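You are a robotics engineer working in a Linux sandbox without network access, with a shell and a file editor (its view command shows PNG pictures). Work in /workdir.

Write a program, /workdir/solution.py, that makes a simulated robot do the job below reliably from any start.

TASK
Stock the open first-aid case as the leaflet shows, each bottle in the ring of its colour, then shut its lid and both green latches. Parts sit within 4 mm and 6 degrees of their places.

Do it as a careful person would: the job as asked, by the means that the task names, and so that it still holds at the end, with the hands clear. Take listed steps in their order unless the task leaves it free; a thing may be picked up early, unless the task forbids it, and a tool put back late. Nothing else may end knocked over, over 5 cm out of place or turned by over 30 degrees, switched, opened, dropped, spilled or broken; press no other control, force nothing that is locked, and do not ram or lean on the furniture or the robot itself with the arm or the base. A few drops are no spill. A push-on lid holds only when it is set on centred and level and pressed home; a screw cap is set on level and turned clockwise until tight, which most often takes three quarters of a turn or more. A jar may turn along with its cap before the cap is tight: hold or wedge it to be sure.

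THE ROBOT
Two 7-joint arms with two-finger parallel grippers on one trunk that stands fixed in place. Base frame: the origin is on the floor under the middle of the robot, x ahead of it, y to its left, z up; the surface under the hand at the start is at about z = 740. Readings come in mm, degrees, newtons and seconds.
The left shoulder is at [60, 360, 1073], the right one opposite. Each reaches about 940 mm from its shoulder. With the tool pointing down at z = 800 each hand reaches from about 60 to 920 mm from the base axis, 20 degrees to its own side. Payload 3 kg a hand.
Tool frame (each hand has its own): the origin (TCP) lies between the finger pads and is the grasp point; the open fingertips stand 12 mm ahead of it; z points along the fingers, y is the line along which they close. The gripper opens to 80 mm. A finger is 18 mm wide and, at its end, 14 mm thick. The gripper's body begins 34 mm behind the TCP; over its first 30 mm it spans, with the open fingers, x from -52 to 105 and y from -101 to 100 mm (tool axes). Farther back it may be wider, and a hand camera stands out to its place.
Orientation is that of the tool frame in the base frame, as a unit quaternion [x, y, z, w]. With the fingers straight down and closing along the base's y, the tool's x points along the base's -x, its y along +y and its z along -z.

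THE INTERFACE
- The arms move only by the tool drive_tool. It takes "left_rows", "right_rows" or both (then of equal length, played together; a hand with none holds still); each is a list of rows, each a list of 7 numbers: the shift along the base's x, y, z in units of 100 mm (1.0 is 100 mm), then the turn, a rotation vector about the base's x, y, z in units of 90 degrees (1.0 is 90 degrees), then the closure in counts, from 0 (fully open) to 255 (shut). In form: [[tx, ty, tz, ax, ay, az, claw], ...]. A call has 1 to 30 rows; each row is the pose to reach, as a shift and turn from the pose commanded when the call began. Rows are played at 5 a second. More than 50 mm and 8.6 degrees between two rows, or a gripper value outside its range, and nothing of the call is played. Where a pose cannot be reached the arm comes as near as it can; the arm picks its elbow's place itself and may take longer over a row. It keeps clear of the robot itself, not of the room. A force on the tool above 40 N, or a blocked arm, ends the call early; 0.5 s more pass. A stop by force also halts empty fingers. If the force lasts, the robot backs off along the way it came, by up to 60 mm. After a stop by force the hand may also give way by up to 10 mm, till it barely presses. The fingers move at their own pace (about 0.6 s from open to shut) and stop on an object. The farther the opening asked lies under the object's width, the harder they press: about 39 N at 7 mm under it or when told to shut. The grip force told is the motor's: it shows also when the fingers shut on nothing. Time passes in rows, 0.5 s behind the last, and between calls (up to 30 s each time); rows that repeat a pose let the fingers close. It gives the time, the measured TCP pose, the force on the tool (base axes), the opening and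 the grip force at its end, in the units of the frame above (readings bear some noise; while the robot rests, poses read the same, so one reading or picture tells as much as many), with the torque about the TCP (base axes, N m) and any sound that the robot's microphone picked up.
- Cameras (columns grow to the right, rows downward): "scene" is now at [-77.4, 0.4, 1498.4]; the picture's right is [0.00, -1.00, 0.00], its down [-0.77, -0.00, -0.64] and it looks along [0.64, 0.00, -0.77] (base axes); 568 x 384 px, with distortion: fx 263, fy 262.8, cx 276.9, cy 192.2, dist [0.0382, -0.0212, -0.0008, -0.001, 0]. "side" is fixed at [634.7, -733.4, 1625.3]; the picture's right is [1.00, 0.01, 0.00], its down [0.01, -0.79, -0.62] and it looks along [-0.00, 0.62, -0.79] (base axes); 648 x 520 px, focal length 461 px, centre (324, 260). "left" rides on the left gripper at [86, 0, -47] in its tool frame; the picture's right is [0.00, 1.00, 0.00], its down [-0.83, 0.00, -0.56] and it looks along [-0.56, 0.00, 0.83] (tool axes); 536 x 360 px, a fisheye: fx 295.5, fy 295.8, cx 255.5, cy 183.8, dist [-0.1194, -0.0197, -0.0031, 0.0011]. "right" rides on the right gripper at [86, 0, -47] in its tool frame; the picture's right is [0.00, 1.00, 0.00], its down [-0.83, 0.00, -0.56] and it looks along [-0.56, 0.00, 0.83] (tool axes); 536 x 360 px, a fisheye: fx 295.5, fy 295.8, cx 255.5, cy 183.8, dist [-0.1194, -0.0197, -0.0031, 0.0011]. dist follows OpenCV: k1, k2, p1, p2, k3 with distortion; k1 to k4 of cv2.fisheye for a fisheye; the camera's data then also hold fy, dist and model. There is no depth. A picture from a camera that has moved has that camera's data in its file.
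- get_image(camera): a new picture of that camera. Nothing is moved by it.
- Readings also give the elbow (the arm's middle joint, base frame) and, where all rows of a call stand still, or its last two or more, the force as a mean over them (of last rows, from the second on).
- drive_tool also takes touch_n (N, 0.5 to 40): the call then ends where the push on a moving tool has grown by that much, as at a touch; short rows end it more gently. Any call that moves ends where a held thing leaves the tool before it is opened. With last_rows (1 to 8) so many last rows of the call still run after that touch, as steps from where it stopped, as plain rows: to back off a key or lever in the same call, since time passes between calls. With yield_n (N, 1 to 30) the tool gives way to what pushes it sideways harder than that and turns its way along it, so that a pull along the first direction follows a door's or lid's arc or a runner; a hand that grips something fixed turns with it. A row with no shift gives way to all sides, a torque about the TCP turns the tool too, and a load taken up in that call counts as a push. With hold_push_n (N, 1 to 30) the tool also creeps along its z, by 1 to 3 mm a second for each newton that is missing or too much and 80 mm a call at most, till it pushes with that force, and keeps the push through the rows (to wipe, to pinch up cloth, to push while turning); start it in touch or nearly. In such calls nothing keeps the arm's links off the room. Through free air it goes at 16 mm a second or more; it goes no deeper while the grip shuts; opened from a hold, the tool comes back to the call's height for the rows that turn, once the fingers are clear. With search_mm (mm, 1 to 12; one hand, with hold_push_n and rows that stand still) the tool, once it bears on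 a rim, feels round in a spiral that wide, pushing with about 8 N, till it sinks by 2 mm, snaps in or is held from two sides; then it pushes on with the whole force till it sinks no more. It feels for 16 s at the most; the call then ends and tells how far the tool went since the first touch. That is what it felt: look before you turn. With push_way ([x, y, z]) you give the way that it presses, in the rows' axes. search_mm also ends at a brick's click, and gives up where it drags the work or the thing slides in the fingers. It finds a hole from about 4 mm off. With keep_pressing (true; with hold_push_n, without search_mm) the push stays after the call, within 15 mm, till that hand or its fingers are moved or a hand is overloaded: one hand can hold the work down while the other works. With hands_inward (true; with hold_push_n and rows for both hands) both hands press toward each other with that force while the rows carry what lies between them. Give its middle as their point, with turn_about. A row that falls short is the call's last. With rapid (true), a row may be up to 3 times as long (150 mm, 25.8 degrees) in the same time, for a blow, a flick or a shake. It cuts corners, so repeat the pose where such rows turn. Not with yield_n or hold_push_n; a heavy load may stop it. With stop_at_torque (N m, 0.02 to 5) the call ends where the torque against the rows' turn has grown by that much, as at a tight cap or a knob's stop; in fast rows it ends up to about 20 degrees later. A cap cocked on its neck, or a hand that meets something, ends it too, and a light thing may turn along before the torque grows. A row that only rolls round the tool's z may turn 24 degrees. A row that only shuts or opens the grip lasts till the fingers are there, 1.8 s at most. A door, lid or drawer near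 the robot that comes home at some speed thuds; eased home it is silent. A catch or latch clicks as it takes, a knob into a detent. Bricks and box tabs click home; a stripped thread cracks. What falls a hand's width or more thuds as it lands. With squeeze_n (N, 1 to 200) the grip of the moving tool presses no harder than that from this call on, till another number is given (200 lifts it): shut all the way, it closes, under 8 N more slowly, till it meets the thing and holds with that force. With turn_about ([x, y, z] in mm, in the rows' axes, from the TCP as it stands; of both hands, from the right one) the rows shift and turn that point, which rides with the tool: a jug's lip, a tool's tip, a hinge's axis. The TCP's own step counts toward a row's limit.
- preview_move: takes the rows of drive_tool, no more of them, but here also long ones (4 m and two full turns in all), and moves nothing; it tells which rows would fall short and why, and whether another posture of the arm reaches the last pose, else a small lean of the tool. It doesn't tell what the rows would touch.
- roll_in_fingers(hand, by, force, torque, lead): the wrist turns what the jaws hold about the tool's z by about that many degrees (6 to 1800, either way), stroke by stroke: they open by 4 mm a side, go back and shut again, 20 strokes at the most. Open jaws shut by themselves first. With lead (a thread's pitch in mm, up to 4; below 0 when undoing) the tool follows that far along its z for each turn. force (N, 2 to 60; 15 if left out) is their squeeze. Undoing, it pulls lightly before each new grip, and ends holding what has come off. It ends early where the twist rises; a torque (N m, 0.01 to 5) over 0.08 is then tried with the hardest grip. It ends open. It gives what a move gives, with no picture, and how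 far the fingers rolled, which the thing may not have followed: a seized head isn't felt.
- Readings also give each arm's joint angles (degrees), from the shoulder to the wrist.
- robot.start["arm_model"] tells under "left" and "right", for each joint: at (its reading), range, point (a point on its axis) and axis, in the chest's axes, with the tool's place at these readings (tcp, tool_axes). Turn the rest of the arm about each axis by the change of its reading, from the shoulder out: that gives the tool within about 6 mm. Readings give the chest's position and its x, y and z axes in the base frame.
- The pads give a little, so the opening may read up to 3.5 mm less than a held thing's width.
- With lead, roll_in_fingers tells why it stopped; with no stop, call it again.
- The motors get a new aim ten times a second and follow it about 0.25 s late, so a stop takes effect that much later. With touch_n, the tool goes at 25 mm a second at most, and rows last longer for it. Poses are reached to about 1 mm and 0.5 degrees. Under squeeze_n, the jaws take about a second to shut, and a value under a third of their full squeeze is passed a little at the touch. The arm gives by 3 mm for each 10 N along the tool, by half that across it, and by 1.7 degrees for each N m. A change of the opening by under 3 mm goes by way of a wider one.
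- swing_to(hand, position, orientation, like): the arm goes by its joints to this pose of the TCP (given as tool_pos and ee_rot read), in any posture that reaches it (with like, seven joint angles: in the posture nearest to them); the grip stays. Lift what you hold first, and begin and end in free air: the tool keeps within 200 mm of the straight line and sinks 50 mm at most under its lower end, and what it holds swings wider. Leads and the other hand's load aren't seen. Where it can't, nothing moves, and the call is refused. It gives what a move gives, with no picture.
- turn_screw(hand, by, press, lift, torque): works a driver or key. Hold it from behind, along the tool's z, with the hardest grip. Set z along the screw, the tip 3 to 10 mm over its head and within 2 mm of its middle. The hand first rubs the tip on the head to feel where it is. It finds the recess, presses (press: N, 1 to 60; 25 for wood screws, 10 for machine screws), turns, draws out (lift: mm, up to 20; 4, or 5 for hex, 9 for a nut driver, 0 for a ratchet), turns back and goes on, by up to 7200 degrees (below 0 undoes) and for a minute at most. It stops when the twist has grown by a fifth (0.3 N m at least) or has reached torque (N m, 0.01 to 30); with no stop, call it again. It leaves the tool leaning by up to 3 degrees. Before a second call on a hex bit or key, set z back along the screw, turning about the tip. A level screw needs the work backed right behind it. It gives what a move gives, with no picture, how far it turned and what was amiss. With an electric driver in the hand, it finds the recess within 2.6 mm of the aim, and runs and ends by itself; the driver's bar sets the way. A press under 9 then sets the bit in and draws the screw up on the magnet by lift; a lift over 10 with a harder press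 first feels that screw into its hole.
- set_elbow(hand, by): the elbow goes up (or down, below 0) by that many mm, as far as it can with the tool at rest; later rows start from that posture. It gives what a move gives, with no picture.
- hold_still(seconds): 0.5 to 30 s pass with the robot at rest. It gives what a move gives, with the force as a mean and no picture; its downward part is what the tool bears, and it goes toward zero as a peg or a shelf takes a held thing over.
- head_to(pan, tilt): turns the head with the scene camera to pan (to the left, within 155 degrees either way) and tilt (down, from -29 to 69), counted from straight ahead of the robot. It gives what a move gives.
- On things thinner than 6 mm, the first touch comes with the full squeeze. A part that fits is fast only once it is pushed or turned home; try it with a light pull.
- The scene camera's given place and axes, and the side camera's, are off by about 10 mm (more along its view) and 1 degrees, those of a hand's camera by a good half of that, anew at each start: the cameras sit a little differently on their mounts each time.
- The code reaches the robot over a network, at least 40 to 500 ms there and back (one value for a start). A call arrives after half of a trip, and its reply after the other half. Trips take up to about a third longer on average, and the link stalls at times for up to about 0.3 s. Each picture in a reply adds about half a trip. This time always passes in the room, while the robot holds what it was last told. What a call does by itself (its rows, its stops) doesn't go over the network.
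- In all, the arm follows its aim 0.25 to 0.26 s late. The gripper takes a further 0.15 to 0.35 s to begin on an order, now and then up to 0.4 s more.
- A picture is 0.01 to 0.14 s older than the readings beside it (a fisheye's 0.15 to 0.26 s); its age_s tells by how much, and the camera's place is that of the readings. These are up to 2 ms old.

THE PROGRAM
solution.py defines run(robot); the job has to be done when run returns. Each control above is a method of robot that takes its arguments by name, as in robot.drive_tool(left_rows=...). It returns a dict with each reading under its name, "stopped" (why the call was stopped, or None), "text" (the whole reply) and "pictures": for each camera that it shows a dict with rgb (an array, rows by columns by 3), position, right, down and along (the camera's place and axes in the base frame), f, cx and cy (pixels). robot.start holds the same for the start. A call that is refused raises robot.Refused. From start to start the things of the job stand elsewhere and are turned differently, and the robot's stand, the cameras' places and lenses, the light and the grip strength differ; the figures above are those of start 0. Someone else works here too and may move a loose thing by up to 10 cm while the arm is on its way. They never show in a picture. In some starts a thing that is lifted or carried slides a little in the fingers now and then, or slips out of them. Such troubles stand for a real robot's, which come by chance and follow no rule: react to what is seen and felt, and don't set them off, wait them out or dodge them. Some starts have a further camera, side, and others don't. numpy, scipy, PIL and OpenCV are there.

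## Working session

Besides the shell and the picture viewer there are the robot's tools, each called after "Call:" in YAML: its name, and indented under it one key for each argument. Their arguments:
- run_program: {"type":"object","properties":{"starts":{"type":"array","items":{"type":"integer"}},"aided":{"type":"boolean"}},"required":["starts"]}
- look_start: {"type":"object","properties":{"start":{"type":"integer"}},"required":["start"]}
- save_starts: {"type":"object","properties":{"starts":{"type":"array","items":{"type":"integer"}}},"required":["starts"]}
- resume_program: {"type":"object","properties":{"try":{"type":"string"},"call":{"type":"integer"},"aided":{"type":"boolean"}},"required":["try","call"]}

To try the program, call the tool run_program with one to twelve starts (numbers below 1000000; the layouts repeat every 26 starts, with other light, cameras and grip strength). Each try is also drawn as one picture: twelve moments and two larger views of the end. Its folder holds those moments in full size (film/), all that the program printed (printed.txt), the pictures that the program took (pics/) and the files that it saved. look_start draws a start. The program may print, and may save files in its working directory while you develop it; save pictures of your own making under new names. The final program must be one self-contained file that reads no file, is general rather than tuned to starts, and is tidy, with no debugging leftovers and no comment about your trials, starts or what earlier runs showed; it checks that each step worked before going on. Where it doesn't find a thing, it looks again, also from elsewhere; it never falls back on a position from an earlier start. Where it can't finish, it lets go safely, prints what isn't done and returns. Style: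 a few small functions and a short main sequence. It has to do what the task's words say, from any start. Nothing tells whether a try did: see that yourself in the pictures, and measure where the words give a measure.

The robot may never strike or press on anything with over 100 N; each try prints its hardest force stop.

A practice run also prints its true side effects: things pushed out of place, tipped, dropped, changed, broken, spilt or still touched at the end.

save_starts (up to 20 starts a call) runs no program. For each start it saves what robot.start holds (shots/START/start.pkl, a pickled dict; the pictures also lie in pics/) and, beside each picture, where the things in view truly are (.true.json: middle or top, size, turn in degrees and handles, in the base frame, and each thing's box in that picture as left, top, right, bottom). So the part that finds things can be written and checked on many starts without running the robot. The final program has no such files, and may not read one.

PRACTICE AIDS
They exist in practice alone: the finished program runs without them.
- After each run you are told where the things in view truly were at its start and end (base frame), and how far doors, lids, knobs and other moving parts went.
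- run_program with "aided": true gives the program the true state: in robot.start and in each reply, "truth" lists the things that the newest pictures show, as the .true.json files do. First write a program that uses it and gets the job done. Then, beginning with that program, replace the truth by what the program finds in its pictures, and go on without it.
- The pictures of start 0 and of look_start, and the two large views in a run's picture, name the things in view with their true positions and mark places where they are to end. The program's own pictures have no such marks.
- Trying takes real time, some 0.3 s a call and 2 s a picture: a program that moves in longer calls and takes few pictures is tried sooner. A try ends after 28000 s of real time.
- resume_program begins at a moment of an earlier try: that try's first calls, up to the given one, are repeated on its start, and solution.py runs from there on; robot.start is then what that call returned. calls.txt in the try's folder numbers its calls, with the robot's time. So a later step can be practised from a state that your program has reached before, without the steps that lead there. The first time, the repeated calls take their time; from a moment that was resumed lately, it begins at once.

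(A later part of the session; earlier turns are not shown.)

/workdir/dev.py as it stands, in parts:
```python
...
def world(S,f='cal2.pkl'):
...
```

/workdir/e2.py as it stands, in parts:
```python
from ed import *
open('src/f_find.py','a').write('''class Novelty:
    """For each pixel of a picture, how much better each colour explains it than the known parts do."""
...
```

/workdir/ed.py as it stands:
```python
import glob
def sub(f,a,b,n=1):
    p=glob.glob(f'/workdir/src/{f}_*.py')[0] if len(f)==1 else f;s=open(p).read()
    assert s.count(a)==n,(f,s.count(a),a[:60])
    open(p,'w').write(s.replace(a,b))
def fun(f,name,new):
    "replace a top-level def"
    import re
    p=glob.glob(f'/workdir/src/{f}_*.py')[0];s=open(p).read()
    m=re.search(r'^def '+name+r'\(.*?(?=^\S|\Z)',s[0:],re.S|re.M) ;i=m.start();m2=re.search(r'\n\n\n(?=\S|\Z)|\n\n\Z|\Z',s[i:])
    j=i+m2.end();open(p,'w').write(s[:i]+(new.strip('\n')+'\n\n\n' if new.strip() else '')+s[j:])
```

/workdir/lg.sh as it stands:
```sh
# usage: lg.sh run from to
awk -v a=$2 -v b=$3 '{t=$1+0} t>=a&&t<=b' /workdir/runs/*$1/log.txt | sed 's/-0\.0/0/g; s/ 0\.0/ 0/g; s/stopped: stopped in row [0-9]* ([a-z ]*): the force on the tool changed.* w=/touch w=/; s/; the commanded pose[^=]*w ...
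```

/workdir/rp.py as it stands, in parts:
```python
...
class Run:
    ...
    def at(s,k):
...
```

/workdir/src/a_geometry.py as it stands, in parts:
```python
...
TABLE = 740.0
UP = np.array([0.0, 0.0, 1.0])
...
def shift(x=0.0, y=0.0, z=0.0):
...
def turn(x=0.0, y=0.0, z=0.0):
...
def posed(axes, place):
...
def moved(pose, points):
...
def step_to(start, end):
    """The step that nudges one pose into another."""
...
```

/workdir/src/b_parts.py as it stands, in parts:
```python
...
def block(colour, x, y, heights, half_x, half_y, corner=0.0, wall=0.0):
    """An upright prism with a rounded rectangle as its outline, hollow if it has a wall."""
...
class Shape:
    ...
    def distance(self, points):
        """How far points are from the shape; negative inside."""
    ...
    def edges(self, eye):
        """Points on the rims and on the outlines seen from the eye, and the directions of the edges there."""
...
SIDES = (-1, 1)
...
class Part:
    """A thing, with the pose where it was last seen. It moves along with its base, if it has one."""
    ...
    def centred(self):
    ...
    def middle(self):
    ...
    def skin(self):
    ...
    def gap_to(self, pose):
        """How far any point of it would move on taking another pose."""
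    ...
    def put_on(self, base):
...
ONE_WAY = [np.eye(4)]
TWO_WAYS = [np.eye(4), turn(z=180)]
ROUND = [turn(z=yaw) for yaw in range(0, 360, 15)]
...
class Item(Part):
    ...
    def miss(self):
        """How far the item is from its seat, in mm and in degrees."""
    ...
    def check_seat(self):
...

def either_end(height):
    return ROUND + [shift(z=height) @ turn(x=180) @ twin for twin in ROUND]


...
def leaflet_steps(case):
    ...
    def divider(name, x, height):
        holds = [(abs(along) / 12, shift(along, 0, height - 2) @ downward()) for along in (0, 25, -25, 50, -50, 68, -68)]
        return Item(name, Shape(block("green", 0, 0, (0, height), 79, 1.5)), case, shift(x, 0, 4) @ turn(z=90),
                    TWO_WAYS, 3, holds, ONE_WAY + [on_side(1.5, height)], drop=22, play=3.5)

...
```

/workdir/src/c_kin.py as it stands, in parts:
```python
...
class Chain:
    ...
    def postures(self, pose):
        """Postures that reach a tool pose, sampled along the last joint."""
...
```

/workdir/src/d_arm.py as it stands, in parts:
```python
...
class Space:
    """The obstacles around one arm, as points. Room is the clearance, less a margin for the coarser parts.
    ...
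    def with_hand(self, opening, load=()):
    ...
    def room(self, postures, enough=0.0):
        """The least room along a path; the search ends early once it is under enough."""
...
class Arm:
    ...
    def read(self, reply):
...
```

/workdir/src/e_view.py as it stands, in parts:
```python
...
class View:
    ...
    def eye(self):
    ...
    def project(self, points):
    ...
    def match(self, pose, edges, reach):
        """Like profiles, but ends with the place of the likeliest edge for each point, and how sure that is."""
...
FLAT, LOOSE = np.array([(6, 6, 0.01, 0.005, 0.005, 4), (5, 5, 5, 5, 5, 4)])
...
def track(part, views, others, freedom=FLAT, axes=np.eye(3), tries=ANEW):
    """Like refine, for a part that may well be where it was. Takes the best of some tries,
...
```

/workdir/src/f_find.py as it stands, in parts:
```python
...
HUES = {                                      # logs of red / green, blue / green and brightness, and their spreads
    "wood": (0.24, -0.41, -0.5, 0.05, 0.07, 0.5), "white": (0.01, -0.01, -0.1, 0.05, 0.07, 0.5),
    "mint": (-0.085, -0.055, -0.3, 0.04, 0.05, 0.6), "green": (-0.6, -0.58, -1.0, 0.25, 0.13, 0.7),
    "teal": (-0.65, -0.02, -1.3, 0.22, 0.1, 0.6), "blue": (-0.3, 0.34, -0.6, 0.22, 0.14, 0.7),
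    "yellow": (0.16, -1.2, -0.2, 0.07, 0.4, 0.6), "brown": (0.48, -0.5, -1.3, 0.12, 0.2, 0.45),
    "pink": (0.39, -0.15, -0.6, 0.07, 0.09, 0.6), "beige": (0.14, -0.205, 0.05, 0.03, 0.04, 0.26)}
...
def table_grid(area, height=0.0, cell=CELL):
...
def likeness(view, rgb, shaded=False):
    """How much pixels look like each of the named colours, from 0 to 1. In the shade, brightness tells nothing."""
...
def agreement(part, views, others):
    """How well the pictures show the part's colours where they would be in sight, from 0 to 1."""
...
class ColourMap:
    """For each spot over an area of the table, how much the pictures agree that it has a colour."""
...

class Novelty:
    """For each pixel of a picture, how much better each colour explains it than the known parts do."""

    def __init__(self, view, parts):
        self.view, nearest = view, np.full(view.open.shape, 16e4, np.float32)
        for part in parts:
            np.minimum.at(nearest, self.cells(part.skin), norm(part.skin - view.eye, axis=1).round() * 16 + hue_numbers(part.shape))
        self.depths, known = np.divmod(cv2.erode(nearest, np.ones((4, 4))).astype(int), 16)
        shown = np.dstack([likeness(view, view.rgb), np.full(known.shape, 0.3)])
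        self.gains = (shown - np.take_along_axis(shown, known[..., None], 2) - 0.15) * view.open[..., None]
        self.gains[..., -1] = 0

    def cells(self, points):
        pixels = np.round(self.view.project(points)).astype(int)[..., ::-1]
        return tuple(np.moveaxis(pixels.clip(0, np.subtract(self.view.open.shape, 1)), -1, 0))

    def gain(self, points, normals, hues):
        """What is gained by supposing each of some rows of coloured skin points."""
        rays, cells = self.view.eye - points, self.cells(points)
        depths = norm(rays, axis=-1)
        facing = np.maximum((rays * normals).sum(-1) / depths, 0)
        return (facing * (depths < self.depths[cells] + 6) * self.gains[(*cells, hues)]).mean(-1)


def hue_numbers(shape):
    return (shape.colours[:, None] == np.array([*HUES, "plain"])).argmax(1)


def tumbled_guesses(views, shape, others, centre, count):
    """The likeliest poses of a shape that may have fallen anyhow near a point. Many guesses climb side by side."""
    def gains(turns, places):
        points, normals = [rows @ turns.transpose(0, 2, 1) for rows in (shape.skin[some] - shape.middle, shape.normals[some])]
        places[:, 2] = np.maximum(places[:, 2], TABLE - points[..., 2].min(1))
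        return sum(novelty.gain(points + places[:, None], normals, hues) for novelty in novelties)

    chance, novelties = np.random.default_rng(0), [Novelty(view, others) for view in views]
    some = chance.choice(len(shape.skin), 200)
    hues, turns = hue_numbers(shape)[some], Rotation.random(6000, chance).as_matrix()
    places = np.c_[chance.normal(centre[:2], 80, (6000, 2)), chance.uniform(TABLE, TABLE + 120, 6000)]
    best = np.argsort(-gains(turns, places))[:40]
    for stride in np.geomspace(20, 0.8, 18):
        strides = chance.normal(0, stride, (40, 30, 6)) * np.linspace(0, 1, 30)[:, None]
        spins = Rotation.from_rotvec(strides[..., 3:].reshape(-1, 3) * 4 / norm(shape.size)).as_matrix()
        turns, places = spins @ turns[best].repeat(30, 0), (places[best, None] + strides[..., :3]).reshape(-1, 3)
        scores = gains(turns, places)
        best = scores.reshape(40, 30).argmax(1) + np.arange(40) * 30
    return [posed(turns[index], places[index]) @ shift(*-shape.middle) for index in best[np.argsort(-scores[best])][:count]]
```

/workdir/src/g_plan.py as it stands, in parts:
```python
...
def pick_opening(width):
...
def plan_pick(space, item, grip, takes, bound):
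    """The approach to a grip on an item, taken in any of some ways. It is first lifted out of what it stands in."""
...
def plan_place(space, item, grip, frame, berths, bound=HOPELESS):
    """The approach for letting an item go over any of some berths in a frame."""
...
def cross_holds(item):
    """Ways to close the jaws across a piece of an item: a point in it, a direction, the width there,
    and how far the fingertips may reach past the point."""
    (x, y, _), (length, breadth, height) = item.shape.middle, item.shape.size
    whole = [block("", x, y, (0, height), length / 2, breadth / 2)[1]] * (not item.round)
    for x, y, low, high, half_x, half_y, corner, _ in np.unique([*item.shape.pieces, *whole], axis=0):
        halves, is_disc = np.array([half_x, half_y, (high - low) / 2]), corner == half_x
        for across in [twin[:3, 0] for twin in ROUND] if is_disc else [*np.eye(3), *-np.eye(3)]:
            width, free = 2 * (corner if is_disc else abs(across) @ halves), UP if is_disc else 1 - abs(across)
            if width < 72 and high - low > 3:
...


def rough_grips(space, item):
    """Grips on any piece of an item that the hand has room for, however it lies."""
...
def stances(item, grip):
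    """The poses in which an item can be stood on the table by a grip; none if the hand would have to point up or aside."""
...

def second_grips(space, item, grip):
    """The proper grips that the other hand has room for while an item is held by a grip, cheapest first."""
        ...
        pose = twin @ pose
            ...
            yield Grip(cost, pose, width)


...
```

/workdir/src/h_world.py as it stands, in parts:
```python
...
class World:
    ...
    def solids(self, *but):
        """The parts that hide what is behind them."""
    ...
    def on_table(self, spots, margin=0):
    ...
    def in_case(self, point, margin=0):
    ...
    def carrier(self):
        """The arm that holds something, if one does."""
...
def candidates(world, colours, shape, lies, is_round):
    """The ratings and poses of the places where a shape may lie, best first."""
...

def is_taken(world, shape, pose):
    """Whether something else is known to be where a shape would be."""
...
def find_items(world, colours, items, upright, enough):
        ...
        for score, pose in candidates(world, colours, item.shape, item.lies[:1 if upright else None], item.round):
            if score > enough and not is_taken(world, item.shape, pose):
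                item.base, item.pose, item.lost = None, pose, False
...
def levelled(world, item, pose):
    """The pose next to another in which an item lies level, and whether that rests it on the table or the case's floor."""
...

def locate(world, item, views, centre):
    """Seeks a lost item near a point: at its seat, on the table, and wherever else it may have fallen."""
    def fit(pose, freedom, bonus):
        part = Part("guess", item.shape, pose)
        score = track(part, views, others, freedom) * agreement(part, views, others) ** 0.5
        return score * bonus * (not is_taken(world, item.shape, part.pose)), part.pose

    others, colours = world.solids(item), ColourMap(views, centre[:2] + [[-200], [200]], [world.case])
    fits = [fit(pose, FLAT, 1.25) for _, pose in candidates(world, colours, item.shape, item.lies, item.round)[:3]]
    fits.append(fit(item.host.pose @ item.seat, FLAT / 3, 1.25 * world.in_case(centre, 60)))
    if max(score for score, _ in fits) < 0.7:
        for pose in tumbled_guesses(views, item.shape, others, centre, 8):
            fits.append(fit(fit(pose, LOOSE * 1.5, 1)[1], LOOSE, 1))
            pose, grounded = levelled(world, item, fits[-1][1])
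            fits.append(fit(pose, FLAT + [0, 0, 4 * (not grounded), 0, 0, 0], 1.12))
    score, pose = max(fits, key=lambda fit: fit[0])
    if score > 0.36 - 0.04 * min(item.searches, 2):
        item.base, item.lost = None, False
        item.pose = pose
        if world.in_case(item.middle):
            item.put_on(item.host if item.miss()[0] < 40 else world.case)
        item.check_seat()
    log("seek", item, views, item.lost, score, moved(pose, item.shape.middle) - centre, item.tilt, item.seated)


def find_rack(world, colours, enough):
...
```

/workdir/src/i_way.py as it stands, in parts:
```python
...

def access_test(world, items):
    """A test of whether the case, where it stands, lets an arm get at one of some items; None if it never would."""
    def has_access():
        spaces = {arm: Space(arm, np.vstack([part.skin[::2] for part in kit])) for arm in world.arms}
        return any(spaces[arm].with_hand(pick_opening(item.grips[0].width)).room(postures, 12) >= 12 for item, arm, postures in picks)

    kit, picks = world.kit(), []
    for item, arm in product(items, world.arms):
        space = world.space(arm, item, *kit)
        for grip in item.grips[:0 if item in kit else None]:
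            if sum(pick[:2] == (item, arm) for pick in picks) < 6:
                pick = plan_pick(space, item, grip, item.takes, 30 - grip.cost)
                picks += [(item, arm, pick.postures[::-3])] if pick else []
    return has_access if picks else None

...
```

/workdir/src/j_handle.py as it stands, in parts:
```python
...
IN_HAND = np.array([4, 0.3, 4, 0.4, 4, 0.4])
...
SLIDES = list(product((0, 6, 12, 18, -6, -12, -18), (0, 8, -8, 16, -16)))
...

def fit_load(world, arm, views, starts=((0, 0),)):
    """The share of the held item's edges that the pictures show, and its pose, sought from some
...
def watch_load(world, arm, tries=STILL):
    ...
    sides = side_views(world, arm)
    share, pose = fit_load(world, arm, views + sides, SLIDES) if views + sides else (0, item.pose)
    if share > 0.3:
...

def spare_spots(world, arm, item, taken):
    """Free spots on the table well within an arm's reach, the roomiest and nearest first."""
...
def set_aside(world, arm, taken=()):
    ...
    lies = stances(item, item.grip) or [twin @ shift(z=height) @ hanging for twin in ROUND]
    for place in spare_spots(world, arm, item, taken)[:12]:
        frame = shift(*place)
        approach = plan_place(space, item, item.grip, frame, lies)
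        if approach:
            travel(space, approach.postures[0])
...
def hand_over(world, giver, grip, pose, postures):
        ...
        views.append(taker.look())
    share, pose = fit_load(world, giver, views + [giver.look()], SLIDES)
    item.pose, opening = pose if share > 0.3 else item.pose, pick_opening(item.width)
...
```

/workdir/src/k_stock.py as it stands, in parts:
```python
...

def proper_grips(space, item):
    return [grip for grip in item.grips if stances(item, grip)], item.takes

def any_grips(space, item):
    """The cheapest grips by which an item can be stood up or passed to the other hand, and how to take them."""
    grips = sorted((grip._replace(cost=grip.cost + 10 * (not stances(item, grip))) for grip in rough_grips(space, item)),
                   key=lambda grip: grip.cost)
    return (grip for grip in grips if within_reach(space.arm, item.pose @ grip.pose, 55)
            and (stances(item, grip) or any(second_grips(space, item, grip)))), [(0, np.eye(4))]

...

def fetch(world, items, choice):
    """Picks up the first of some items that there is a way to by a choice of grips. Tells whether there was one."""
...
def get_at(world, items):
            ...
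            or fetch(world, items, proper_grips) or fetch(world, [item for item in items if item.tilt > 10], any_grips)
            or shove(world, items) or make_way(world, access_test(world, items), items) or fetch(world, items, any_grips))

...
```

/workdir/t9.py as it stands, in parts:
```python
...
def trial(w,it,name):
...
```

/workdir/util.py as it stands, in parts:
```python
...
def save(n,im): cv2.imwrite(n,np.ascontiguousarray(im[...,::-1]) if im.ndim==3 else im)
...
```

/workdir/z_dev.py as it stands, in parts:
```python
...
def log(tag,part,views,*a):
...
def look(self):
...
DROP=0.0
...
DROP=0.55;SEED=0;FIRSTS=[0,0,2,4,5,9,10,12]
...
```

```bash
cd /workdir; cat > ev.py <<'E'
import glob,re,sys
t0,t1=(int(sys.argv[2]),int(sys.argv[3])) if len(sys.argv)>2 else (0,1e9)
def sh(n): return ''.join(w[:3] for w in n.split()[:1])
for f in sorted(glob.glob(f'runs/{sys.argv[1]}*/log.txt')):
    out=[]
    for l in open(f):
        m=re.match(r'(\d+)s #(\d+) (\w+) (case|tray|left|right|\w+ \w+) ?(.*)',l)
        if not m or not t0<=int(m[1])<=t1: continue
        t,k,tag,n,r=m.groups();a=r.split()
        if tag=='drop': out.append(f'\n  {t}s DROP {sh(n)}')
        elif tag=='seek':
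            b=re.match(r'(\w+) ([\d.]+) \[.*?\] ([\d.]+) (\w+)',r);out.append(f"#{k}{sh(n)}:{'LOST' if b[1]=='True' else 'seat' if b[4]=='True' else 't%d'%float(b[3])}{b[2][1:]}")
        elif tag=='plan' and a[1]!='direct': out.append(a[1])
        elif tag=='TROUBLE' and 'dropped' not in r: out.append('!'+' '.join(a[-4:])[:22] if 'stopped' not in r else '!'+('left' if 'left the' in r else 'touch' if 'force' in r else r[-20:])+f'#{k}')
        elif tag in('meet','refused','missed','drag','way'): out.append(tag[:3])
        elif tag=='insp': out.append('+'+sh(n))
    o=[]
    for x in out:
        if o and o[-1][0]==x: o[-1][1]+=1
        else: o.append([x,1])
    s=' '.join(x if c==1 else f'{x}*{c}' for x,c in o)
    print(f[5:16],'\n'.join(l[:int(sys.argv[4]) if len(sys.argv)>4 else 190] for l in s.split('\n')))
E
python ev.py 027
```

```text
027_start30 
  136s DROP tal #8tal:t0.80 +low +tal +wip dra !touch#66 !touch#70 
  602s DROP syr #78syr:t0.89 +syr dra*2 #101wip:seat.52 !found or got at 
  890s DROP bot #114bot:LOST.27 #117bot:LOST.21 !found or got at #121bot:t0.34 !found or got at !touch#131 !touch#136 +bot 
  1301s DROP iod #159iod:t0.79 +iod +sal +lot +spi dra 
  1734s DROP tra #269tra:seat.78 
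  1809s DROP gau #277gau:seat.76 
  1875s DROP gau #285gau:t0.81 +gau +blu 
  2062s DROP pin #332pin:LOST.05 #335pin:LOST.04 !found or got at #339pin:LOST.06 !found or got at #343pin:LOST.05 !found or got at #347pin:LOST.04
027_start32 
  134s DROP low #8low:t90.93 
  227s DROP tal #24tal:t154.57 any mee !does not go in*2 !touch#166 !touch#171 !touch#184 !touch#189
027_start33 +low +tal +syr +wip dra +bot +iod +sal +lot 
  718s DROP spi #143spi:t90.91 +spi +tra !not where it was #188gau:t0.82 !left#193 #195gau:LOST.12 +gau !left#218 #220gau:t0.74 
  1256s DROP gau #228gau:t0.84 way +gau !left#255 #257pin:LOST.16 +pin 
  1611s DROP blu #283blu:LOST.09 #286blu:LOST.09 !found or got at #290blu:LOST.13 !found or got at #294blu:LOST.10 !found or got at #298blu:LOST.10 !found or got at #302blu:LOST.20 !found or
027_start34 !does not go in*2 !divider has slipped ou #129low:LOST.18 +tal #152low:LOST.13 way proper way #167low:t152.75 any mee +low +syr dra !left#211 #212wip:t0.95 +wip +bot +iod +sal 
  2038s DROP lot #279lot:t0.78 +lot +spi +tra +gau*2 
  2546s DROP pin #383pin:LOST.05 way +blu #410pin:LOST.08 !found or got at #413pin:LOST.32 !found or got at #416pin:LOST.31 !found or got at #419pin:LOST.31 !found or got at #422pin:LOST.32 
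027_start36 +low +tal +syr dra !left#61 #62wip:t0.85 +wip +bot +iod*2 +sal +lot +spi ref 
  922s DROP tra #192tra:t0.74 +tra 
  1070s DROP gau #219gau:LOST.12 +gau #239gau:seat.66 !found or got at 
  1305s DROP blu #254blu:LOST.08 
  1436s DROP pin #270blu:LOST.29 #272pin:LOST.06 #275blu:LOST.07 #277pin:LOST.05 !found or got at #281blu:LOST.10 #283pin:LOST.04 !found or got at #287blu:t0.31 #289pin:LOST.11 !found or got
027_start37 +low 
  271s DROP tal #35tal:seat.58 +syr dra 
  437s DROP wip #60wip:t0.93 +wip dra +bot +iod 
  759s DROP sal #114sal:t90.73 +lot 
  904s DROP spi +spi any mee +sal +tra 
  1247s DROP gau #210gau:t0.82 +gau 
  1395s DROP gau #241gau:seat.74 
  1475s DROP blu #249blu:t0.80 +blu +pin 
  1680s DROP blu #291blu:LOST.10 +pin 
  1853s DROP bei #317bei:t0.62 +bei #336blu:LOST.04 !found or got at #340blu:LOST.05 !found or got at #344blu:LOST.04 !found or got at #348blu:LOST.04 !found or got at #352blu:LOST.04 !found
027_start38 +low +tal +syr dra +wip +bot +iod !left#111 #113sal:t90.86 +lot !left#135 #137spi:t90.85 any mee +sal any mee +spi +tra 
  1232s DROP gau #218gau:seat.72 
  1291s DROP gau #229gau:LOST.12 #232gau:seat.67 !found or got at 
  1435s DROP blu #241blu:t90.87 
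  1510s DROP pin #255pin:LOST.10 #258pin:LOST.07 #260blu:t90.84 !found or got at #264pin:LOST.05 #266blu:t90.82 !found or got at #270pin:LOST.07 #272blu:t90.85 !found or got at #276pin:LOST.
027_start39 +low +tal +syr dra*2 
  431s DROP wip #72wip:seat.95 
  522s DROP bot #84bot:LOST.32 #87bot:LOST.20 !found or got at #91bot:t0.36 !found or got at !does not go in*2 +bot 
  1415s DROP iod #211iod:seat.81 
  1497s DROP sal #225sal:seat.82 +lot +spi +tra 
  1807s DROP gau +gau 
  1882s DROP gau #317gau:seat.74 
  1957s DROP blu #325blu:t90.82 +pin #344blu:t90.81 !found or got at #347blu:t90.83 !found or got at #350blu:t90.82 !found or got at #353blu:t90.85 !found or got at #356blu:t90.81 !found or 
027_start44 
  145s DROP tal #8tal:t120.76 #10low:t76.43 #12tal:t59.78 !found or got at #15low:t99.46 #17tal:t60.78 !found or got at #20low:t101.45 #22tal:t120.78 !found or got at #25low:t78.46 #27tal:t5
027_start47 
  188s DROP low #16low:seat.61 
  275s DROP tal #24tal:t180.72 any mee !divider no longer suit +tal 
  571s DROP syr #61syr:seat.67 +wip dra way proper !for the bottle carrier*12
```

```bash
cd /workdir && for r in 33 34 36 38; do grep -B1 "stopped: .*held thing left the tool" runs/027_start$r/log.txt | grep -v "TROUBLE\|^--" | sed 's/stopped: stopped in//; s/the held thing left the tool//; s/err.*//' | cut -c1-75; done; grep -h refused runs/027*/log.txt | cut -c1-330; sh lg.sh 027_start32 330 520 120 | grep -v "spot case\|side"; sh lg.sh 027_start34 130 260 120 | grep -v "spot case\|side"
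```

```text
994s #192 grip gauze bandage 26.90 [-0.2 -0.2 -0.6 0.2 0.1 0.1] 195
1001s stopped: stopped (right hand): ; the commanded pose is now the measur
1170s #217 grip gauze bandage 27.10 [-0.1 -0.4 0.0 -0.0 0.1 0.0] 84
1176s  row 1 (right hand): ; the commanded pose is now the measured one w=0
1445s heard: thud
1445s stopped: stopped (right hand): ; the commanded pose is now the measur
865s  row 10 (left hand): ; the commanded pose is now the measured one w=0.
1673s #210 grip wipes pack 51.80 [0.1 -0.6 -0.0 0.1 -0.1 0.0] 411
1680s stopped: stopped (left hand): ; the commanded pose is now the measure
415s #60 grip wipes pack 51.20 [0.2 -0.3 0.1 0.1 -0.1 -0.2] 394
420s  row 5 (left hand): ; the commanded pose is now the measured one w=0.0
640s #110 grip saline bottle 25.00 [-0.1 -0.1 0.4 0.1 -0.2 0.0] 156
646s stopped: stopped (right hand): ; the commanded pose is now the measure
753s heard: thud
754s stopped: stopped (right hand): ; the commanded pose is now the measure
915s #188 refused left [-89.3 14.9 89.0 151.3 -11.7 26.5 -65.8] [-79.7 -9.1 81.7 121.4 -23.5 86.0 0.9] it found no way there; nothing moved
346s #30 load tall divider 0.61 0.72 [13.6 -0.3 -14.8 0.3 -8.0 -0.3] err[-9.8 -23.1 15.0]
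358s #31 grip tall divider 2.70 [-0.2 0.8 1.8 -0.1 -0.3 0.1] 23
392s #35 load tall divider 05 0.14 [6.1 -0.1 15.0 0.1 2.0 -0.1] err[2.5 19.3 -37.2]
400s #39 load tall divider 03 0.17 [-14.1 0 -17.5 0 -2.1 -0.1] err[3.6 18.5 -37.8]
416s touch w=2.7 at [447.2, -34.1, 839.1]
421s #40 met tall divider [33.7 0.3 31.2] [-0.1 0 0.6] [0.3 0.5 0.3] [0.4 -0.3 0.6]
425s touch w=2.7 at [446.4, -33.7, 839.1]
430s #41 met tall divider [34.5 -0.2 31.2] [-0.2 0 0.5] [0.4 0.3 0.1] [0.1 -0.6 0.5]
434s touch w=2.7 at [446.1, -33.0, 838.7]
439s #42 met tall divider [34.7 -0.5 30.5] [0.4 -0.7 2.7] [2.6 0.4 -0.2] [1.3 -4.5 2.7]
443s touch w=2.7 at [446.2, -32.2, 838.9]
448s #43 met tall divider [35.0 -1.9 31.0] [-0.2 -0.2 0.4] [0.2 0.2 0] [-0.1 -0.6 0.4]
452s touch w=2.7 at [446.3, -32.1, 838.7]
457s #44 met tall divider [34.9 -2.1 30.8] [-0.1 0 0.6] [0.2 0.3 -0.2] [0.1 -0.2 0.6]
462s #48 load tall divider 02 0.22 [-5.2 0 25.3 0.1 -4.7 -0.1] err[2.8 19.2 -37.9]
462s #49 down tall divider 72 -1 [-0.8 2.6 0 0 0 0] 30.00 30.30
471s #53 load tall divider 05 0.18 [-9.7 0 -17.1 0 -2.1 -0.1] err[2.5 19.5 -37.8]
488s touch w=2.7 at [446.7, -31.7, 838.4]
493s #54 met tall divider [34.6 -2.2 30.1] [0.1 -0.3 2.4] [2.0 -0.1 0.1] [0.0 -3.1 2.4]
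498s touch w=2.7 at [446.1, -31.2, 838.6]
502s #55 met tall divider [35.1 -3.1 30.7] [0.3 -0.1 0.5] [0.1 0.1 0.3] [0.7 -0.3 0.5]
506s touch w=2.7 at [445.0, -30.5, 838.3]
511s #56 met tall divider [36.5 -3.6 30.4] [0.1 -0.1 0.6] [0.4 0 0.2] [0.1 -0.7 0.6]
516s touch w=2.7 at [445.2, -30.0, 838.2]
138s #2 spot low divider 0.70 [-0.2 -2.3 0 0 0 0] err[-0.3 -1.0 0]
143s #3 spot low divider 0.79 [0.0 -0.1 0 0 0 0.1] err[-0.3 -1.1 0]
151s #4 grip low divider 2.60 [0.1 -0.1 0.2 -0.1 -0.1 -0.2] 71
170s #8 load low divider 0.16 0.27 [-8.9 0 -10.9 0 -4.7 0] err[-15.3 2.0 25.2]
184s #12 load low divider 0.17 0.25 [-17.9 0 -9.3 0 -21.3 0] err[-15.1 1.5 24.4]
198s touch w=2.2 at [486.7, 77.9, 847.9]
204s #13 met low divider [-52.2 -0.2 67.6] [0.1 0.1 0.1] [0.1 0 0.2] [0.1 0 0.1]
209s touch w=2.2 at [486.9, 78.2, 847.6]
215s #14 met low divider [-51.8 0 66.9] [0 -0.6 2.1] [0.5 0.1 0.1] [0.1 -1.6 2.1]
220s touch w=2.2 at [487.4, 78.5, 846.8]
226s #15 met low divider [-51.7 -0.6 66.5] [0 -0.1 0.7] [0.2 0 0] [-0.1 -0.4 0.7]
231s touch w=2.2 at [488.6, 78.2, 846.5]
237s #16 met low divider [-51.8 -0.8 65.7] [0 -0.6 2.1] [0.4 0 0.1] [-0.1 -1.4 2.1]
242s touch w=2.2 at [489.1, 78.3, 845.7]
248s #17 met low divider [-51.7 -2.3 65.3] [0 0.6 2.8] [-0.2 -0.1 0.2] [-0.1 1.2 2.8]
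260s #21 load low divider 0.25 0.25 [-0.4 0 0.5 0 -0.5 0] err[-13.9 1.7 24.2]
260s #22 down low divider 72 -1 [1.4 -0.4 0 0 0 0.2] 64.96 65.46
```

```bash
cd /workdir && cat > v3.py <<'E'
from rp import *
import dev;dev.log=lambda *a:None
ims=[]
for a in sys.argv[1:]:
    n,k,*j=a.split(':');R=Run(n);w,p,V=R.at(int(k))
    for v in (V if not j else [V[int(x)] for x in j]):
        u=v.project(moved(p.pose,p.shape.rims[:,:3]));c=(u.min(0)+u.max(0))/2;size=280;k=size/max(np.ptp(u,axis=0).max()*1.5,110)
        im=cv2.warpAffine(v.rgb,np.array([[k,0,size/2-k*c[0]],[0,k,size/2-k*c[1]]]),(size,size),flags=cv2.INTER_CUBIC);im=(im*1.3).clip(0,255).astype(np.uint8)
        for q in v.project(moved(p.pose,v.edges(p,w.solids(p))[0])): cv2.circle(im,tuple(np.round((q-c)*k+size/2).astype(int)),1,(255,0,0),-1)
        ims.append(im[::-1,::-1])
from PIL import Image
n=min(len(ims),5)
while len(ims)%n: ims.append(ims[0]*0)
Image.fromarray(np.vstack([np.hstack(ims[i:i+n]) for i in range(0,len(ims),n)])).save('v1.png')
E
python v3.py 027_start32:30 027_start32:35 027_start34:8 027_start44:12:0:2 027_start32:24:1 027_start38:241:1 027_start30:114:1
```

```text
(no output)
```

View /workdir/v1.png

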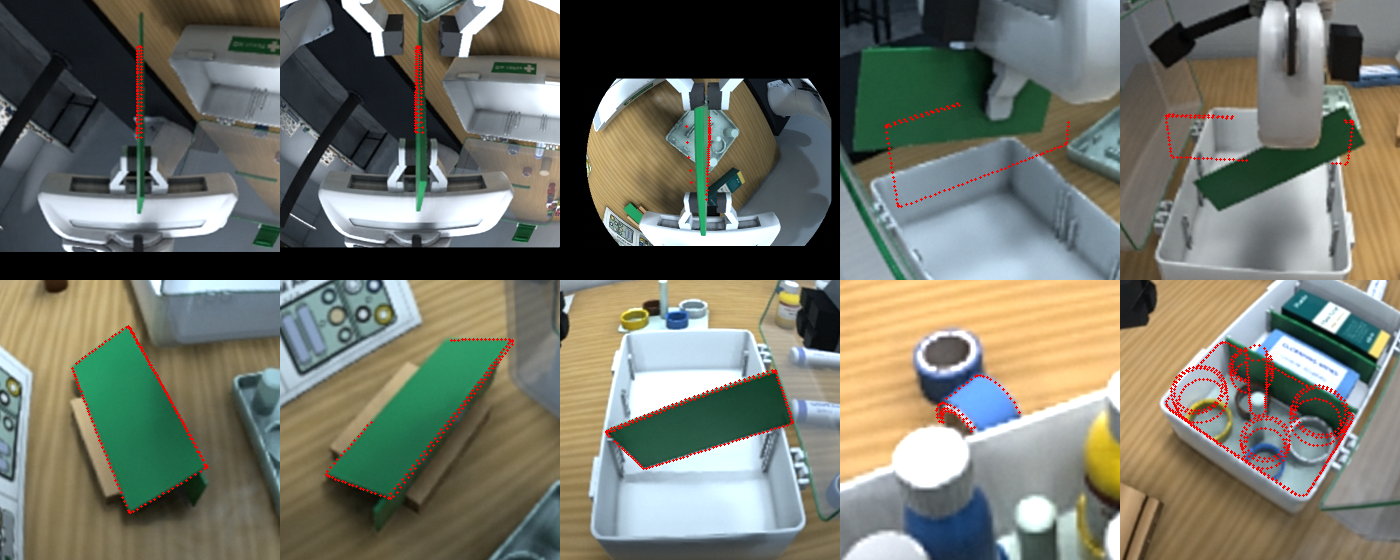

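```bash
cd /workdir && cat > e5.py <<'E'
from ed import *
import re
s=open('src/f_find.py').read();i=s.index('class Novelty:')
open('src/f_find.py','w').write(s[:i]+'''def hue_numbers(shape):
    return (shape.colours[:, None] == np.array([*HUES, "plain"])).argmax(1)


def cells_of(view, points):
    """The rows and columns of the pixels that show some points."""
    pixels = np.round(view.project(points)).astype(int)[..., ::-1]
    return tuple(np.moveaxis(pixels.clip(0, np.subtract(view.open.shape, 1)), -1, 0))


def novelty(view, parts):
    """For each pixel, how far away the known parts are, and how much better each colour explains it than they do."""
    nearest = np.full(view.open.shape, 16e4, np.float32)
    for part in parts:
        np.minimum.at(nearest, cells_of(view, part.skin), norm(part.skin - view.eye, axis=1).round() * 16 + hue_numbers(part.shape))
    depths, known = np.divmod(cv2.erode(nearest, np.ones((4, 4))).astype(int), 16)
    shown = np.dstack([likeness(view, view.rgb), np.full(known.shape, 0.3)])
    gains = (shown - np.take_along_axis(shown, known[..., None], 2) - 0.15) * view.open[..., None]
    gains[..., -1] = 0
    return depths, gains


class Hunt:
    """A search for the poses in which a shape's colours explain what the known parts don't."""

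    def __init__(self, views, shape, others):
        self.chance, self.middle = np.random.default_rng(0), shape.middle
        some = self.chance.choice(len(shape.skin), 200)
        self.skin, self.normals, self.hues = shape.skin[some] - shape.middle, shape.normals[some], hue_numbers(shape)[some]
        self.sights = [(view, *novelty(view, others)) for view in views]

    def gains(self, turns, places):
        """What is gained by supposing the shape with each of some turns, its middle at each of some places."""
        points, normals = [rows @ turns.transpose(0, 2, 1) for rows in (self.skin, self.normals)]
        points, total = points + places[:, None], 0
        for view, nearest, gains in self.sights:
            rays, cells = view.eye - points, cells_of(view, points)
            depths = norm(rays, axis=-1)
            facing = np.maximum((rays * normals).sum(-1) / depths, 0)
            total = total + (facing * (depths < nearest[cells] + 6) * gains[(*cells, self.hues)]).mean(-1)
        return total - np.maximum(TABLE - points[..., 2].min(1), 0) / 200

    def gain(self, pose):
        return self.gains(pose[None, :3, :3], moved(pose, [self.middle]))[0]

    def stepped(self, turns, places, steps):
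        """Some turns and places, each after each of as many of some steps."""
        count = len(steps) // len(turns)
        spins = Rotation.from_rotvec(steps[:, 3:], degrees=True).as_matrix()
        return spins @ turns.repeat(count, 0), places.repeat(count, 0) + steps[:, :3]

    def guesses(self, centred, freedom, axes, count):
        """The likeliest poses within a freedom round a pose of the shape's middle. Many guesses climb side by side."""
        axes, strides = np.kron(np.eye(2), axes), np.repeat([1, 230 / norm(np.ptp(self.skin, axis=0))], 3) * np.sign(freedom)
        turns, places = self.stepped(centred[None, :3, :3], centred[None, :3, 3], self.chance.normal(0, freedom, (6000, 6)) @ axes.T)
        best = np.argsort(-self.gains(turns, places))[:5 * count]
        for scale in np.geomspace(20, 0.8, 18):
            steps = self.chance.normal(0, strides * scale, (len(best), 30, 6)) * np.linspace(0, 1, 30)[:, None]
            turns, places = self.stepped(turns[best], places[best], steps.reshape(-1, 6) @ axes.T)
            scores = self.gains(turns, places)
            best = scores.reshape(-1, 30).argmax(1) + np.arange(len(best)) * 30
        return [posed(turns[index], places[index]) @ shift(*-self.middle) for index in best[np.argsort(-scores[best])][:count]]


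''')
fun('h','is_taken','''def is_taken(world, item, pose):
    """Whether something other than its hosts is known to be where an item would be."""
    points = moved(pose, item.shape.skin[::7])
    return any((part.shape.distance(moved(inv(part.pose), points)) < (-1 if part in (item.host, world.case) else 3)).mean() > 0.3
               for part in world.solids(item))
''')
sub('h','not is_taken(world, item.shape, pose)','not is_taken(world, item, pose) and not world.in_case(pose[:3, 3])')
fun('h','locate','''def locate(world, item, views, centre):
    """Seeks a lost item near a point: where it was, at its seat, on the table, and wherever else it may have fallen."""
    def fit(pose, freedom, bonus):
        part = Part("guess", item.shape, pose)
        score = track(part, views, others, freedom) * agreement(part, views, others) ** 0.5
        return score * bonus * (not is_taken(world, item, part.pose)), part.pose

    others, colours = world.solids(item), ColourMap(views, centre[:2] + [[-200], [200]], [world.case])
    fits = [fit(pose, FLAT, 1.25) for _, pose in candidates(world, colours, item.shape, item.lies, item.round)[:3]
            if not world.in_case(pose[:3, 3])]
    fits += [fit(item.pose, FLAT / 3, 1.25), fit(item.host.pose @ item.seat, FLAT / 3, 1.25 * world.in_case(centre, 60))]
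    if max(score for score, _ in fits) < 0.7:
        for pose in Hunt(views, item.shape, others).guesses(shift(*centre + UP * 25), (80, 80, 35, 120, 120, 120), np.eye(3), 8):
            fits.append(fit(fit(pose, LOOSE * 1.5, 1)[1], LOOSE, 1))
            pose, grounded = levelled(world, item, fits[-1][1])
            fits.append(fit(pose, FLAT + [0, 0, 4 * (not grounded), 0, 0, 0], 1.12))
    score, pose = max(fits, key=lambda fit: fit[0])
    if score > 0.4 - 0.04 * min(item.searches, 2):
        item.base, item.lost = None, False
        item.pose = max((pose @ twin for twin in item.twins), key=lambda pose: pose[2, 2].round(3))
        if world.in_case(item.middle):
            item.put_on(item.host if item.miss()[0] < 40 else world.case)
        item.check_seat()
    log("seek", item, views, item.lost, score, moved(pose, item.shape.middle) - centre, item.tilt, item.seated)
''')
sub('b','''                    TWO_WAYS, 3, holds, ONE_WAY''','''                    either_end(height, TWO_WAYS), 3, holds, ONE_WAY''')
fun('b','either_end','''def either_end(height, ways=ROUND):
    return ways + [shift(z=height) @ turn(x=180) @ twin for twin in ways]
''')
fun('j','fit_load','''def fit_load(world, arm, views, far=False):
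    """The share of the held item's edges that the pictures show, and its pose: sought near where it was,
    or as far as it may have slid and turned in the fingers."""
    item, others, axes = arm.held, world.solids(arm.held), arm.pose[:3, :3]
    starts, fits = [item.pose], []
    if far:
        hunt = Hunt(views, item.shape, others)
        starts += hunt.guesses(item.centred, (20, 0, 20, 0, 25, 0), axes, 3)
        starts += [arm.pose @ shift(*axes[2] * [-sunk, 0, -sunk]) @ turn(y=turned) @ item.offset for sunk, turned in SLIDES]
    for start in starts:
        guess = copy(item)
        guess.pose = start
        share = track(guess, views, others, IN_HAND, axes) - min(item.gap_to(guess.pose) / 80, 0.08)
        fits.append((share + (hunt.gain(guess.pose) if far else 0), share, guess.pose))
    _, share, pose = max(fits, key=lambda fit: fit[0])
    log("load", item, views, fits[0][1], share, step_to(item.offset, inv(arm.pose) @ pose))
    return share, pose
''')
sub('j','views + sides, SLIDES)','views + sides, far=True)')
sub('j','views + [giver.look()], SLIDES)','views + [giver.look()], far=item.shape.size.min() > 5)')
sub('g','''        for across in [twin[:3, 0] for twin in ROUND] if is_disc else [*np.eye(3), *-np.eye(3)]:
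''','''        if is_disc and 20 < high - low == round(height, 1) - 0.6:
            yield from [(np.array([x, y, (low + high) / 2]), UP * end, height, -6) for end in SIDES]
        for across in [twin[:3, 0] for twin in ROUND] if is_disc else [*np.eye(3), *-np.eye(3)]:
''')
sub('g','''        if is_disc and 20 < high - low == round(height, 1) - 0.6:
            yield from [(np.array([x, y, (low + high) / 2]), UP * end, height, -6) for end in SIDES]
''','')
sub('g','''    whole = [block(''','''    if item.round and height < 60:
        yield from [(item.shape.middle, UP * end, height, -6) for end in SIDES]
    whole = [block(''')
fun('k','any_grips','''def any_grips(space, item):
    """All grips on an item as it lies, and how to take them. Those by which it can be stood up are cheaper."""
    grips = [grip._replace(cost=grip.cost + 10 * (not stances(item, grip)) + 8 * (item.round and abs(grip.pose[2, 1])))
             for grip in rough_grips(space, item)]
    return sorted(grips, key=lambda grip: grip.cost), [(0, np.eye(4))]
''')
s=open('src/k_stock.py').read()
i,j=s.index('def proper_grips'),s.index('def fetch(');blk=s[i:j];open('src/k_stock.py','w').write(s[:i]+s[j:])
sub('g','def second_grips(',blk+'def second_grips(')
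fun('i','access_test','''def access_test(world, items):
    """A test of whether the case, where it stands, lets an arm get at one of some items; None if it never would."""
    def has_access():
        spaces = {arm: Space(arm, np.vstack([part.skin[::2] for part in kit])) for arm in world.arms}
        return any(spaces[arm].with_hand(pick_opening(width)).room(pick.postures[::-3], 12) >= 12 for arm, width, pick in picks)

    kit, picks = world.kit(), []
    for item, arm in product([item for item in items if item not in kit], world.arms):
        space = world.space(arm, item, *kit)
        grips, takes = (any_grips if item.tilt > 10 else direct_grips)(space, item)
        plans = ((arm, grip.width, plan_pick(space, item, grip, takes, 30 + grips[0].cost - grip.cost)) for grip in grips)
        picks += islice((plan for plan in plans if plan[2]), 6)
    return has_access if picks else None
''')
fun('j','spare_spots','''def spare_spots(world, arm, item, lies, taken):
    """Free spots on the table well within an arm's reach, the roomiest and nearest first, each
    with those of some ways to lie for which it has room."""
    spots = table_grid([(260, -500), (820, 560)], cell=20).reshape(-1, 3)
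    things = cKDTree(np.vstack([world.space(arm, item).points[::3], *taken])[:, :2])
    rooms = things.query(spots[:, :2])[0] - np.median(item.shape.size) / 2
    reaches = norm((spots - arm.chain.shoulder)[:, :2], axis=1)
    costs = norm(spots - item.middle, axis=1) / 8 - np.minimum(rooms, 40 + item.shape.size.max() / 2) + np.maximum(reaches - 680, 0)
    fit = (rooms > 10) & (reaches > 300) & (reaches < 770) & world.on_table(spots, item.shape.size.max() / 2 + 40)
    for spot in spots[fit][np.argsort(costs[fit])]:
        roomy = [lie for lie in lies if things.query((moved(lie, item.shape.rims[::3, :3]) + spot)[:, :2])[0].min() > 10]
        if roomy:
            yield shift(*spot), roomy
''')
sub('j','''    for place in spare_spots(world, arm, item, taken)[:12]:
        frame = shift(*place)
        approach = plan_place(space, item, item.grip, frame, lies)
''','''    for frame, roomy in islice(spare_spots(world, arm, item, lies, taken), 25):
        approach = plan_place(space, item, item.grip, frame, roomy)
''')
E
python e5.py; cat > t11.py <<'E'
from rp import *
import dev
def lg(t,p,v,*a):
    if t in('seek','load'): print(p.name,*[np.round(x,1 if isinstance(x,np.ndarray) else 2) if not isinstance(x,(bool,np.bool_)) else x for x in a],end=' ')
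dev.log=lg
for a in sys.argv[1:]:
    n,*ks=a.split(':');R=Run(n)
    for k in map(int,ks):
        print(n[-2:],k,end=' ');t0=time.time()
        if R.rec[k]['tag']=='seek':
            R.at(k-1);it=R.parts[R.rec[k]['idx']];old=it.pose;w,it,V=R.at(k);it.base=None;it.pose=old;it.lost=True;locate(w,it,V,np.r_[it.middle[:2],TABLE+25]);m=it.middle
        else:
            w,it,V=R.at(k);s,p=fit_load(w,it.base,V,True);m=moved(p,it.shape.middle)
        c=[t['centre'] for t in R.rec[k]['truth'] or [] if all(x in t['name'] for x in it.name.split())]
        print('err',c and min((m-x for x in c),key=norm).round(1),round(time.time()-t0))
E
python t11.py 027_start32:35:39:30 027_start34:8:12:129:383 027_start30:114:332 027_start39:84 027_start33:195:283 027_start44:10
```

```text
32 35 tall divider 0.05 0.5 [-39.7   0.  -35.3  -0.1 -13.2  -0. ] err [-0.9 -5.9  3.4] 2
32 39 tall divider 0.03 0.29 [-49.5  -0.1 -29.9   0.1 -19.6  -0. ] err [ -1.7 -13.2  -1.8] 2
32 30 tall divider 0.62 0.67 [-8.1 -0.3  0.1  0.3 10.6 -0.4] err [-12.9 -25.8  15.1] 5
34 8 low divider 0.14 0.63 [-26.    0.2  21.   -0.3 -33.2   0.1] err [-1.1  0.3  0.6] 2
34 12 low divider 0.17 0.67 [-26.1   0.2  20.9  -0.3 -33.2   0.2] err [-0.8 -0.2 -0. ] 2
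34 129 low divider True 0.31 [-239.6  -31.8   41. ] 0.3 False err [235.8  41.   86.4] 9
34 383 pink roll False 0.81 [-0.2  0.1 39.2] 0.07 True err [-0.8  0.6  0.2] 2
30 114 bottle carrier False 0.59 [-0.1 -0.  23.2] 0.03 True err [-0.2  0.5  0.2] 12
30 332 pink roll False 0.61 [-0.   0.1 39.6] 0.03 True err [0.1 0.5 0.6] 9
39 84 bottle carrier False 0.79 [-0.5 -0.2 23.1] 0.01 True err [0.3 0.4 0.1] 2
33 195 gauze bandage True 0.12 [ -90.1 -146.1  -10.7] 0.74 False err [-36.1 189.3 356. ] 9
33 283 blue roll False 0.76 [-0.4  0.5 38.9] 0.21 True err [-0.5  0.7 -0.1] 1
44 10 low divider False 0.47 [ 34.6  -3.5 -10.4] 75.39 False err [ 36.1  -3.2 -12.4] 8
```

```bash
cd /workdir && cat > t12.py <<'E'
from t9 import *
for n,k in (('027_start44',8),('027_start38',241),('027_start39',325)):
    R=Run(n);w,it,_=R.at(k);trial(w,it,n);print(it.pose[:3].round(2).tolist(),[len(list(rough_grips(w.space(a,it),it))) for a in w.arms], access_test(w,[it]))
R=Run('027_start47');w,_,_=R.at(len(R.rec)-1);arm=w.carrier();it=arm.held;print(arm.side,it.grip.pose.round(2).tolist(),len(stances(it,it.grip)))
for f,l in islice(spare_spots(w,arm,it,stances(it,it.grip),()),4): print(f[:3,3],len(l),plan_place(w.space(arm),it,it.grip,f,l).cost)
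E
python t12.py; sh lg.sh 027_start30 500 585 110 | grep -v "spot case" | head -12
```

```text
027_start44 NONE 1
[[-0.31, 0.48, 0.82, 786.89], [0.95, 0.15, 0.27, 249.27], [0.0, 0.87, -0.5, 793.04]] [4, 4] <function access_test.<locals>.has_access at 0x7f3aa8cb82c0>
027_start38 right any_grips 22.7 [-4.66 17.39 12.3 ] 24.6 False 1
    meet 24 58 19.155490990188426
     [ 0.  0. 20.] 8
[[-0.86, -0.0, -0.5, 595.97], [-0.5, 0.0, 0.86, -56.18], [-0.0, 1.0, -0.0, 757.94]] [4, 5] <function access_test.<locals>.has_access at 0x7f3aa8cb82c0>
027_start39 NONE 3
[[0.82, 0.0, 0.57, 573.6], [0.57, -0.0, -0.82, -87.35], [-0.0, 1.0, -0.0, 757.94]] [1, 1] <function access_test.<locals>.has_access at 0x7f3aa8cb82c0>
right [[0.22, -0.97, 0.13, -0.14], [-0.84, -0.26, -0.48, 0.53], [0.5, 0.0, -0.87, 73.5], [0.0, 0.0, 0.0, 1.0]] 24
[380.  60. 740.] 24 3.281060444598035
[380.  80. 740.] 24 3.331539919958139
[400.  60. 740.] 24 3.3106573866031783
[380. 100. 740.] 24 3.3856867769528733
500s #65 spot syrup carton 0.30 [-0.7 5.6 0 0 0 0] err[1.1 -7.3 0]
502s touch w=67.7 at [632.5, 523.3, 793.5]
502s #66 TROUBLE case a move was stopped: stopped in row 8 (left hand): the force on the tool changed by as mu
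507s #67 plan syrup carton left direct 21.24 [0.0 0 41.1]
542s #68 spot syrup carton 0.28 [0.0 0.2 0 0 0 0.1] err[1.1 -8.1 0]
546s #69 spot syrup carton 0.31 [0.0 -0.2 0 0 0 0] err[1.1 -8.3 0]
549s touch w=67.7 at [632.5, 525.6, 793.5]
549s #70 TROUBLE case a move was stopped: stopped in row 8 (left hand): the force on the tool changed by as mu
553s #71 plan syrup carton left direct 21.23 [0.0 0 41.1]
```

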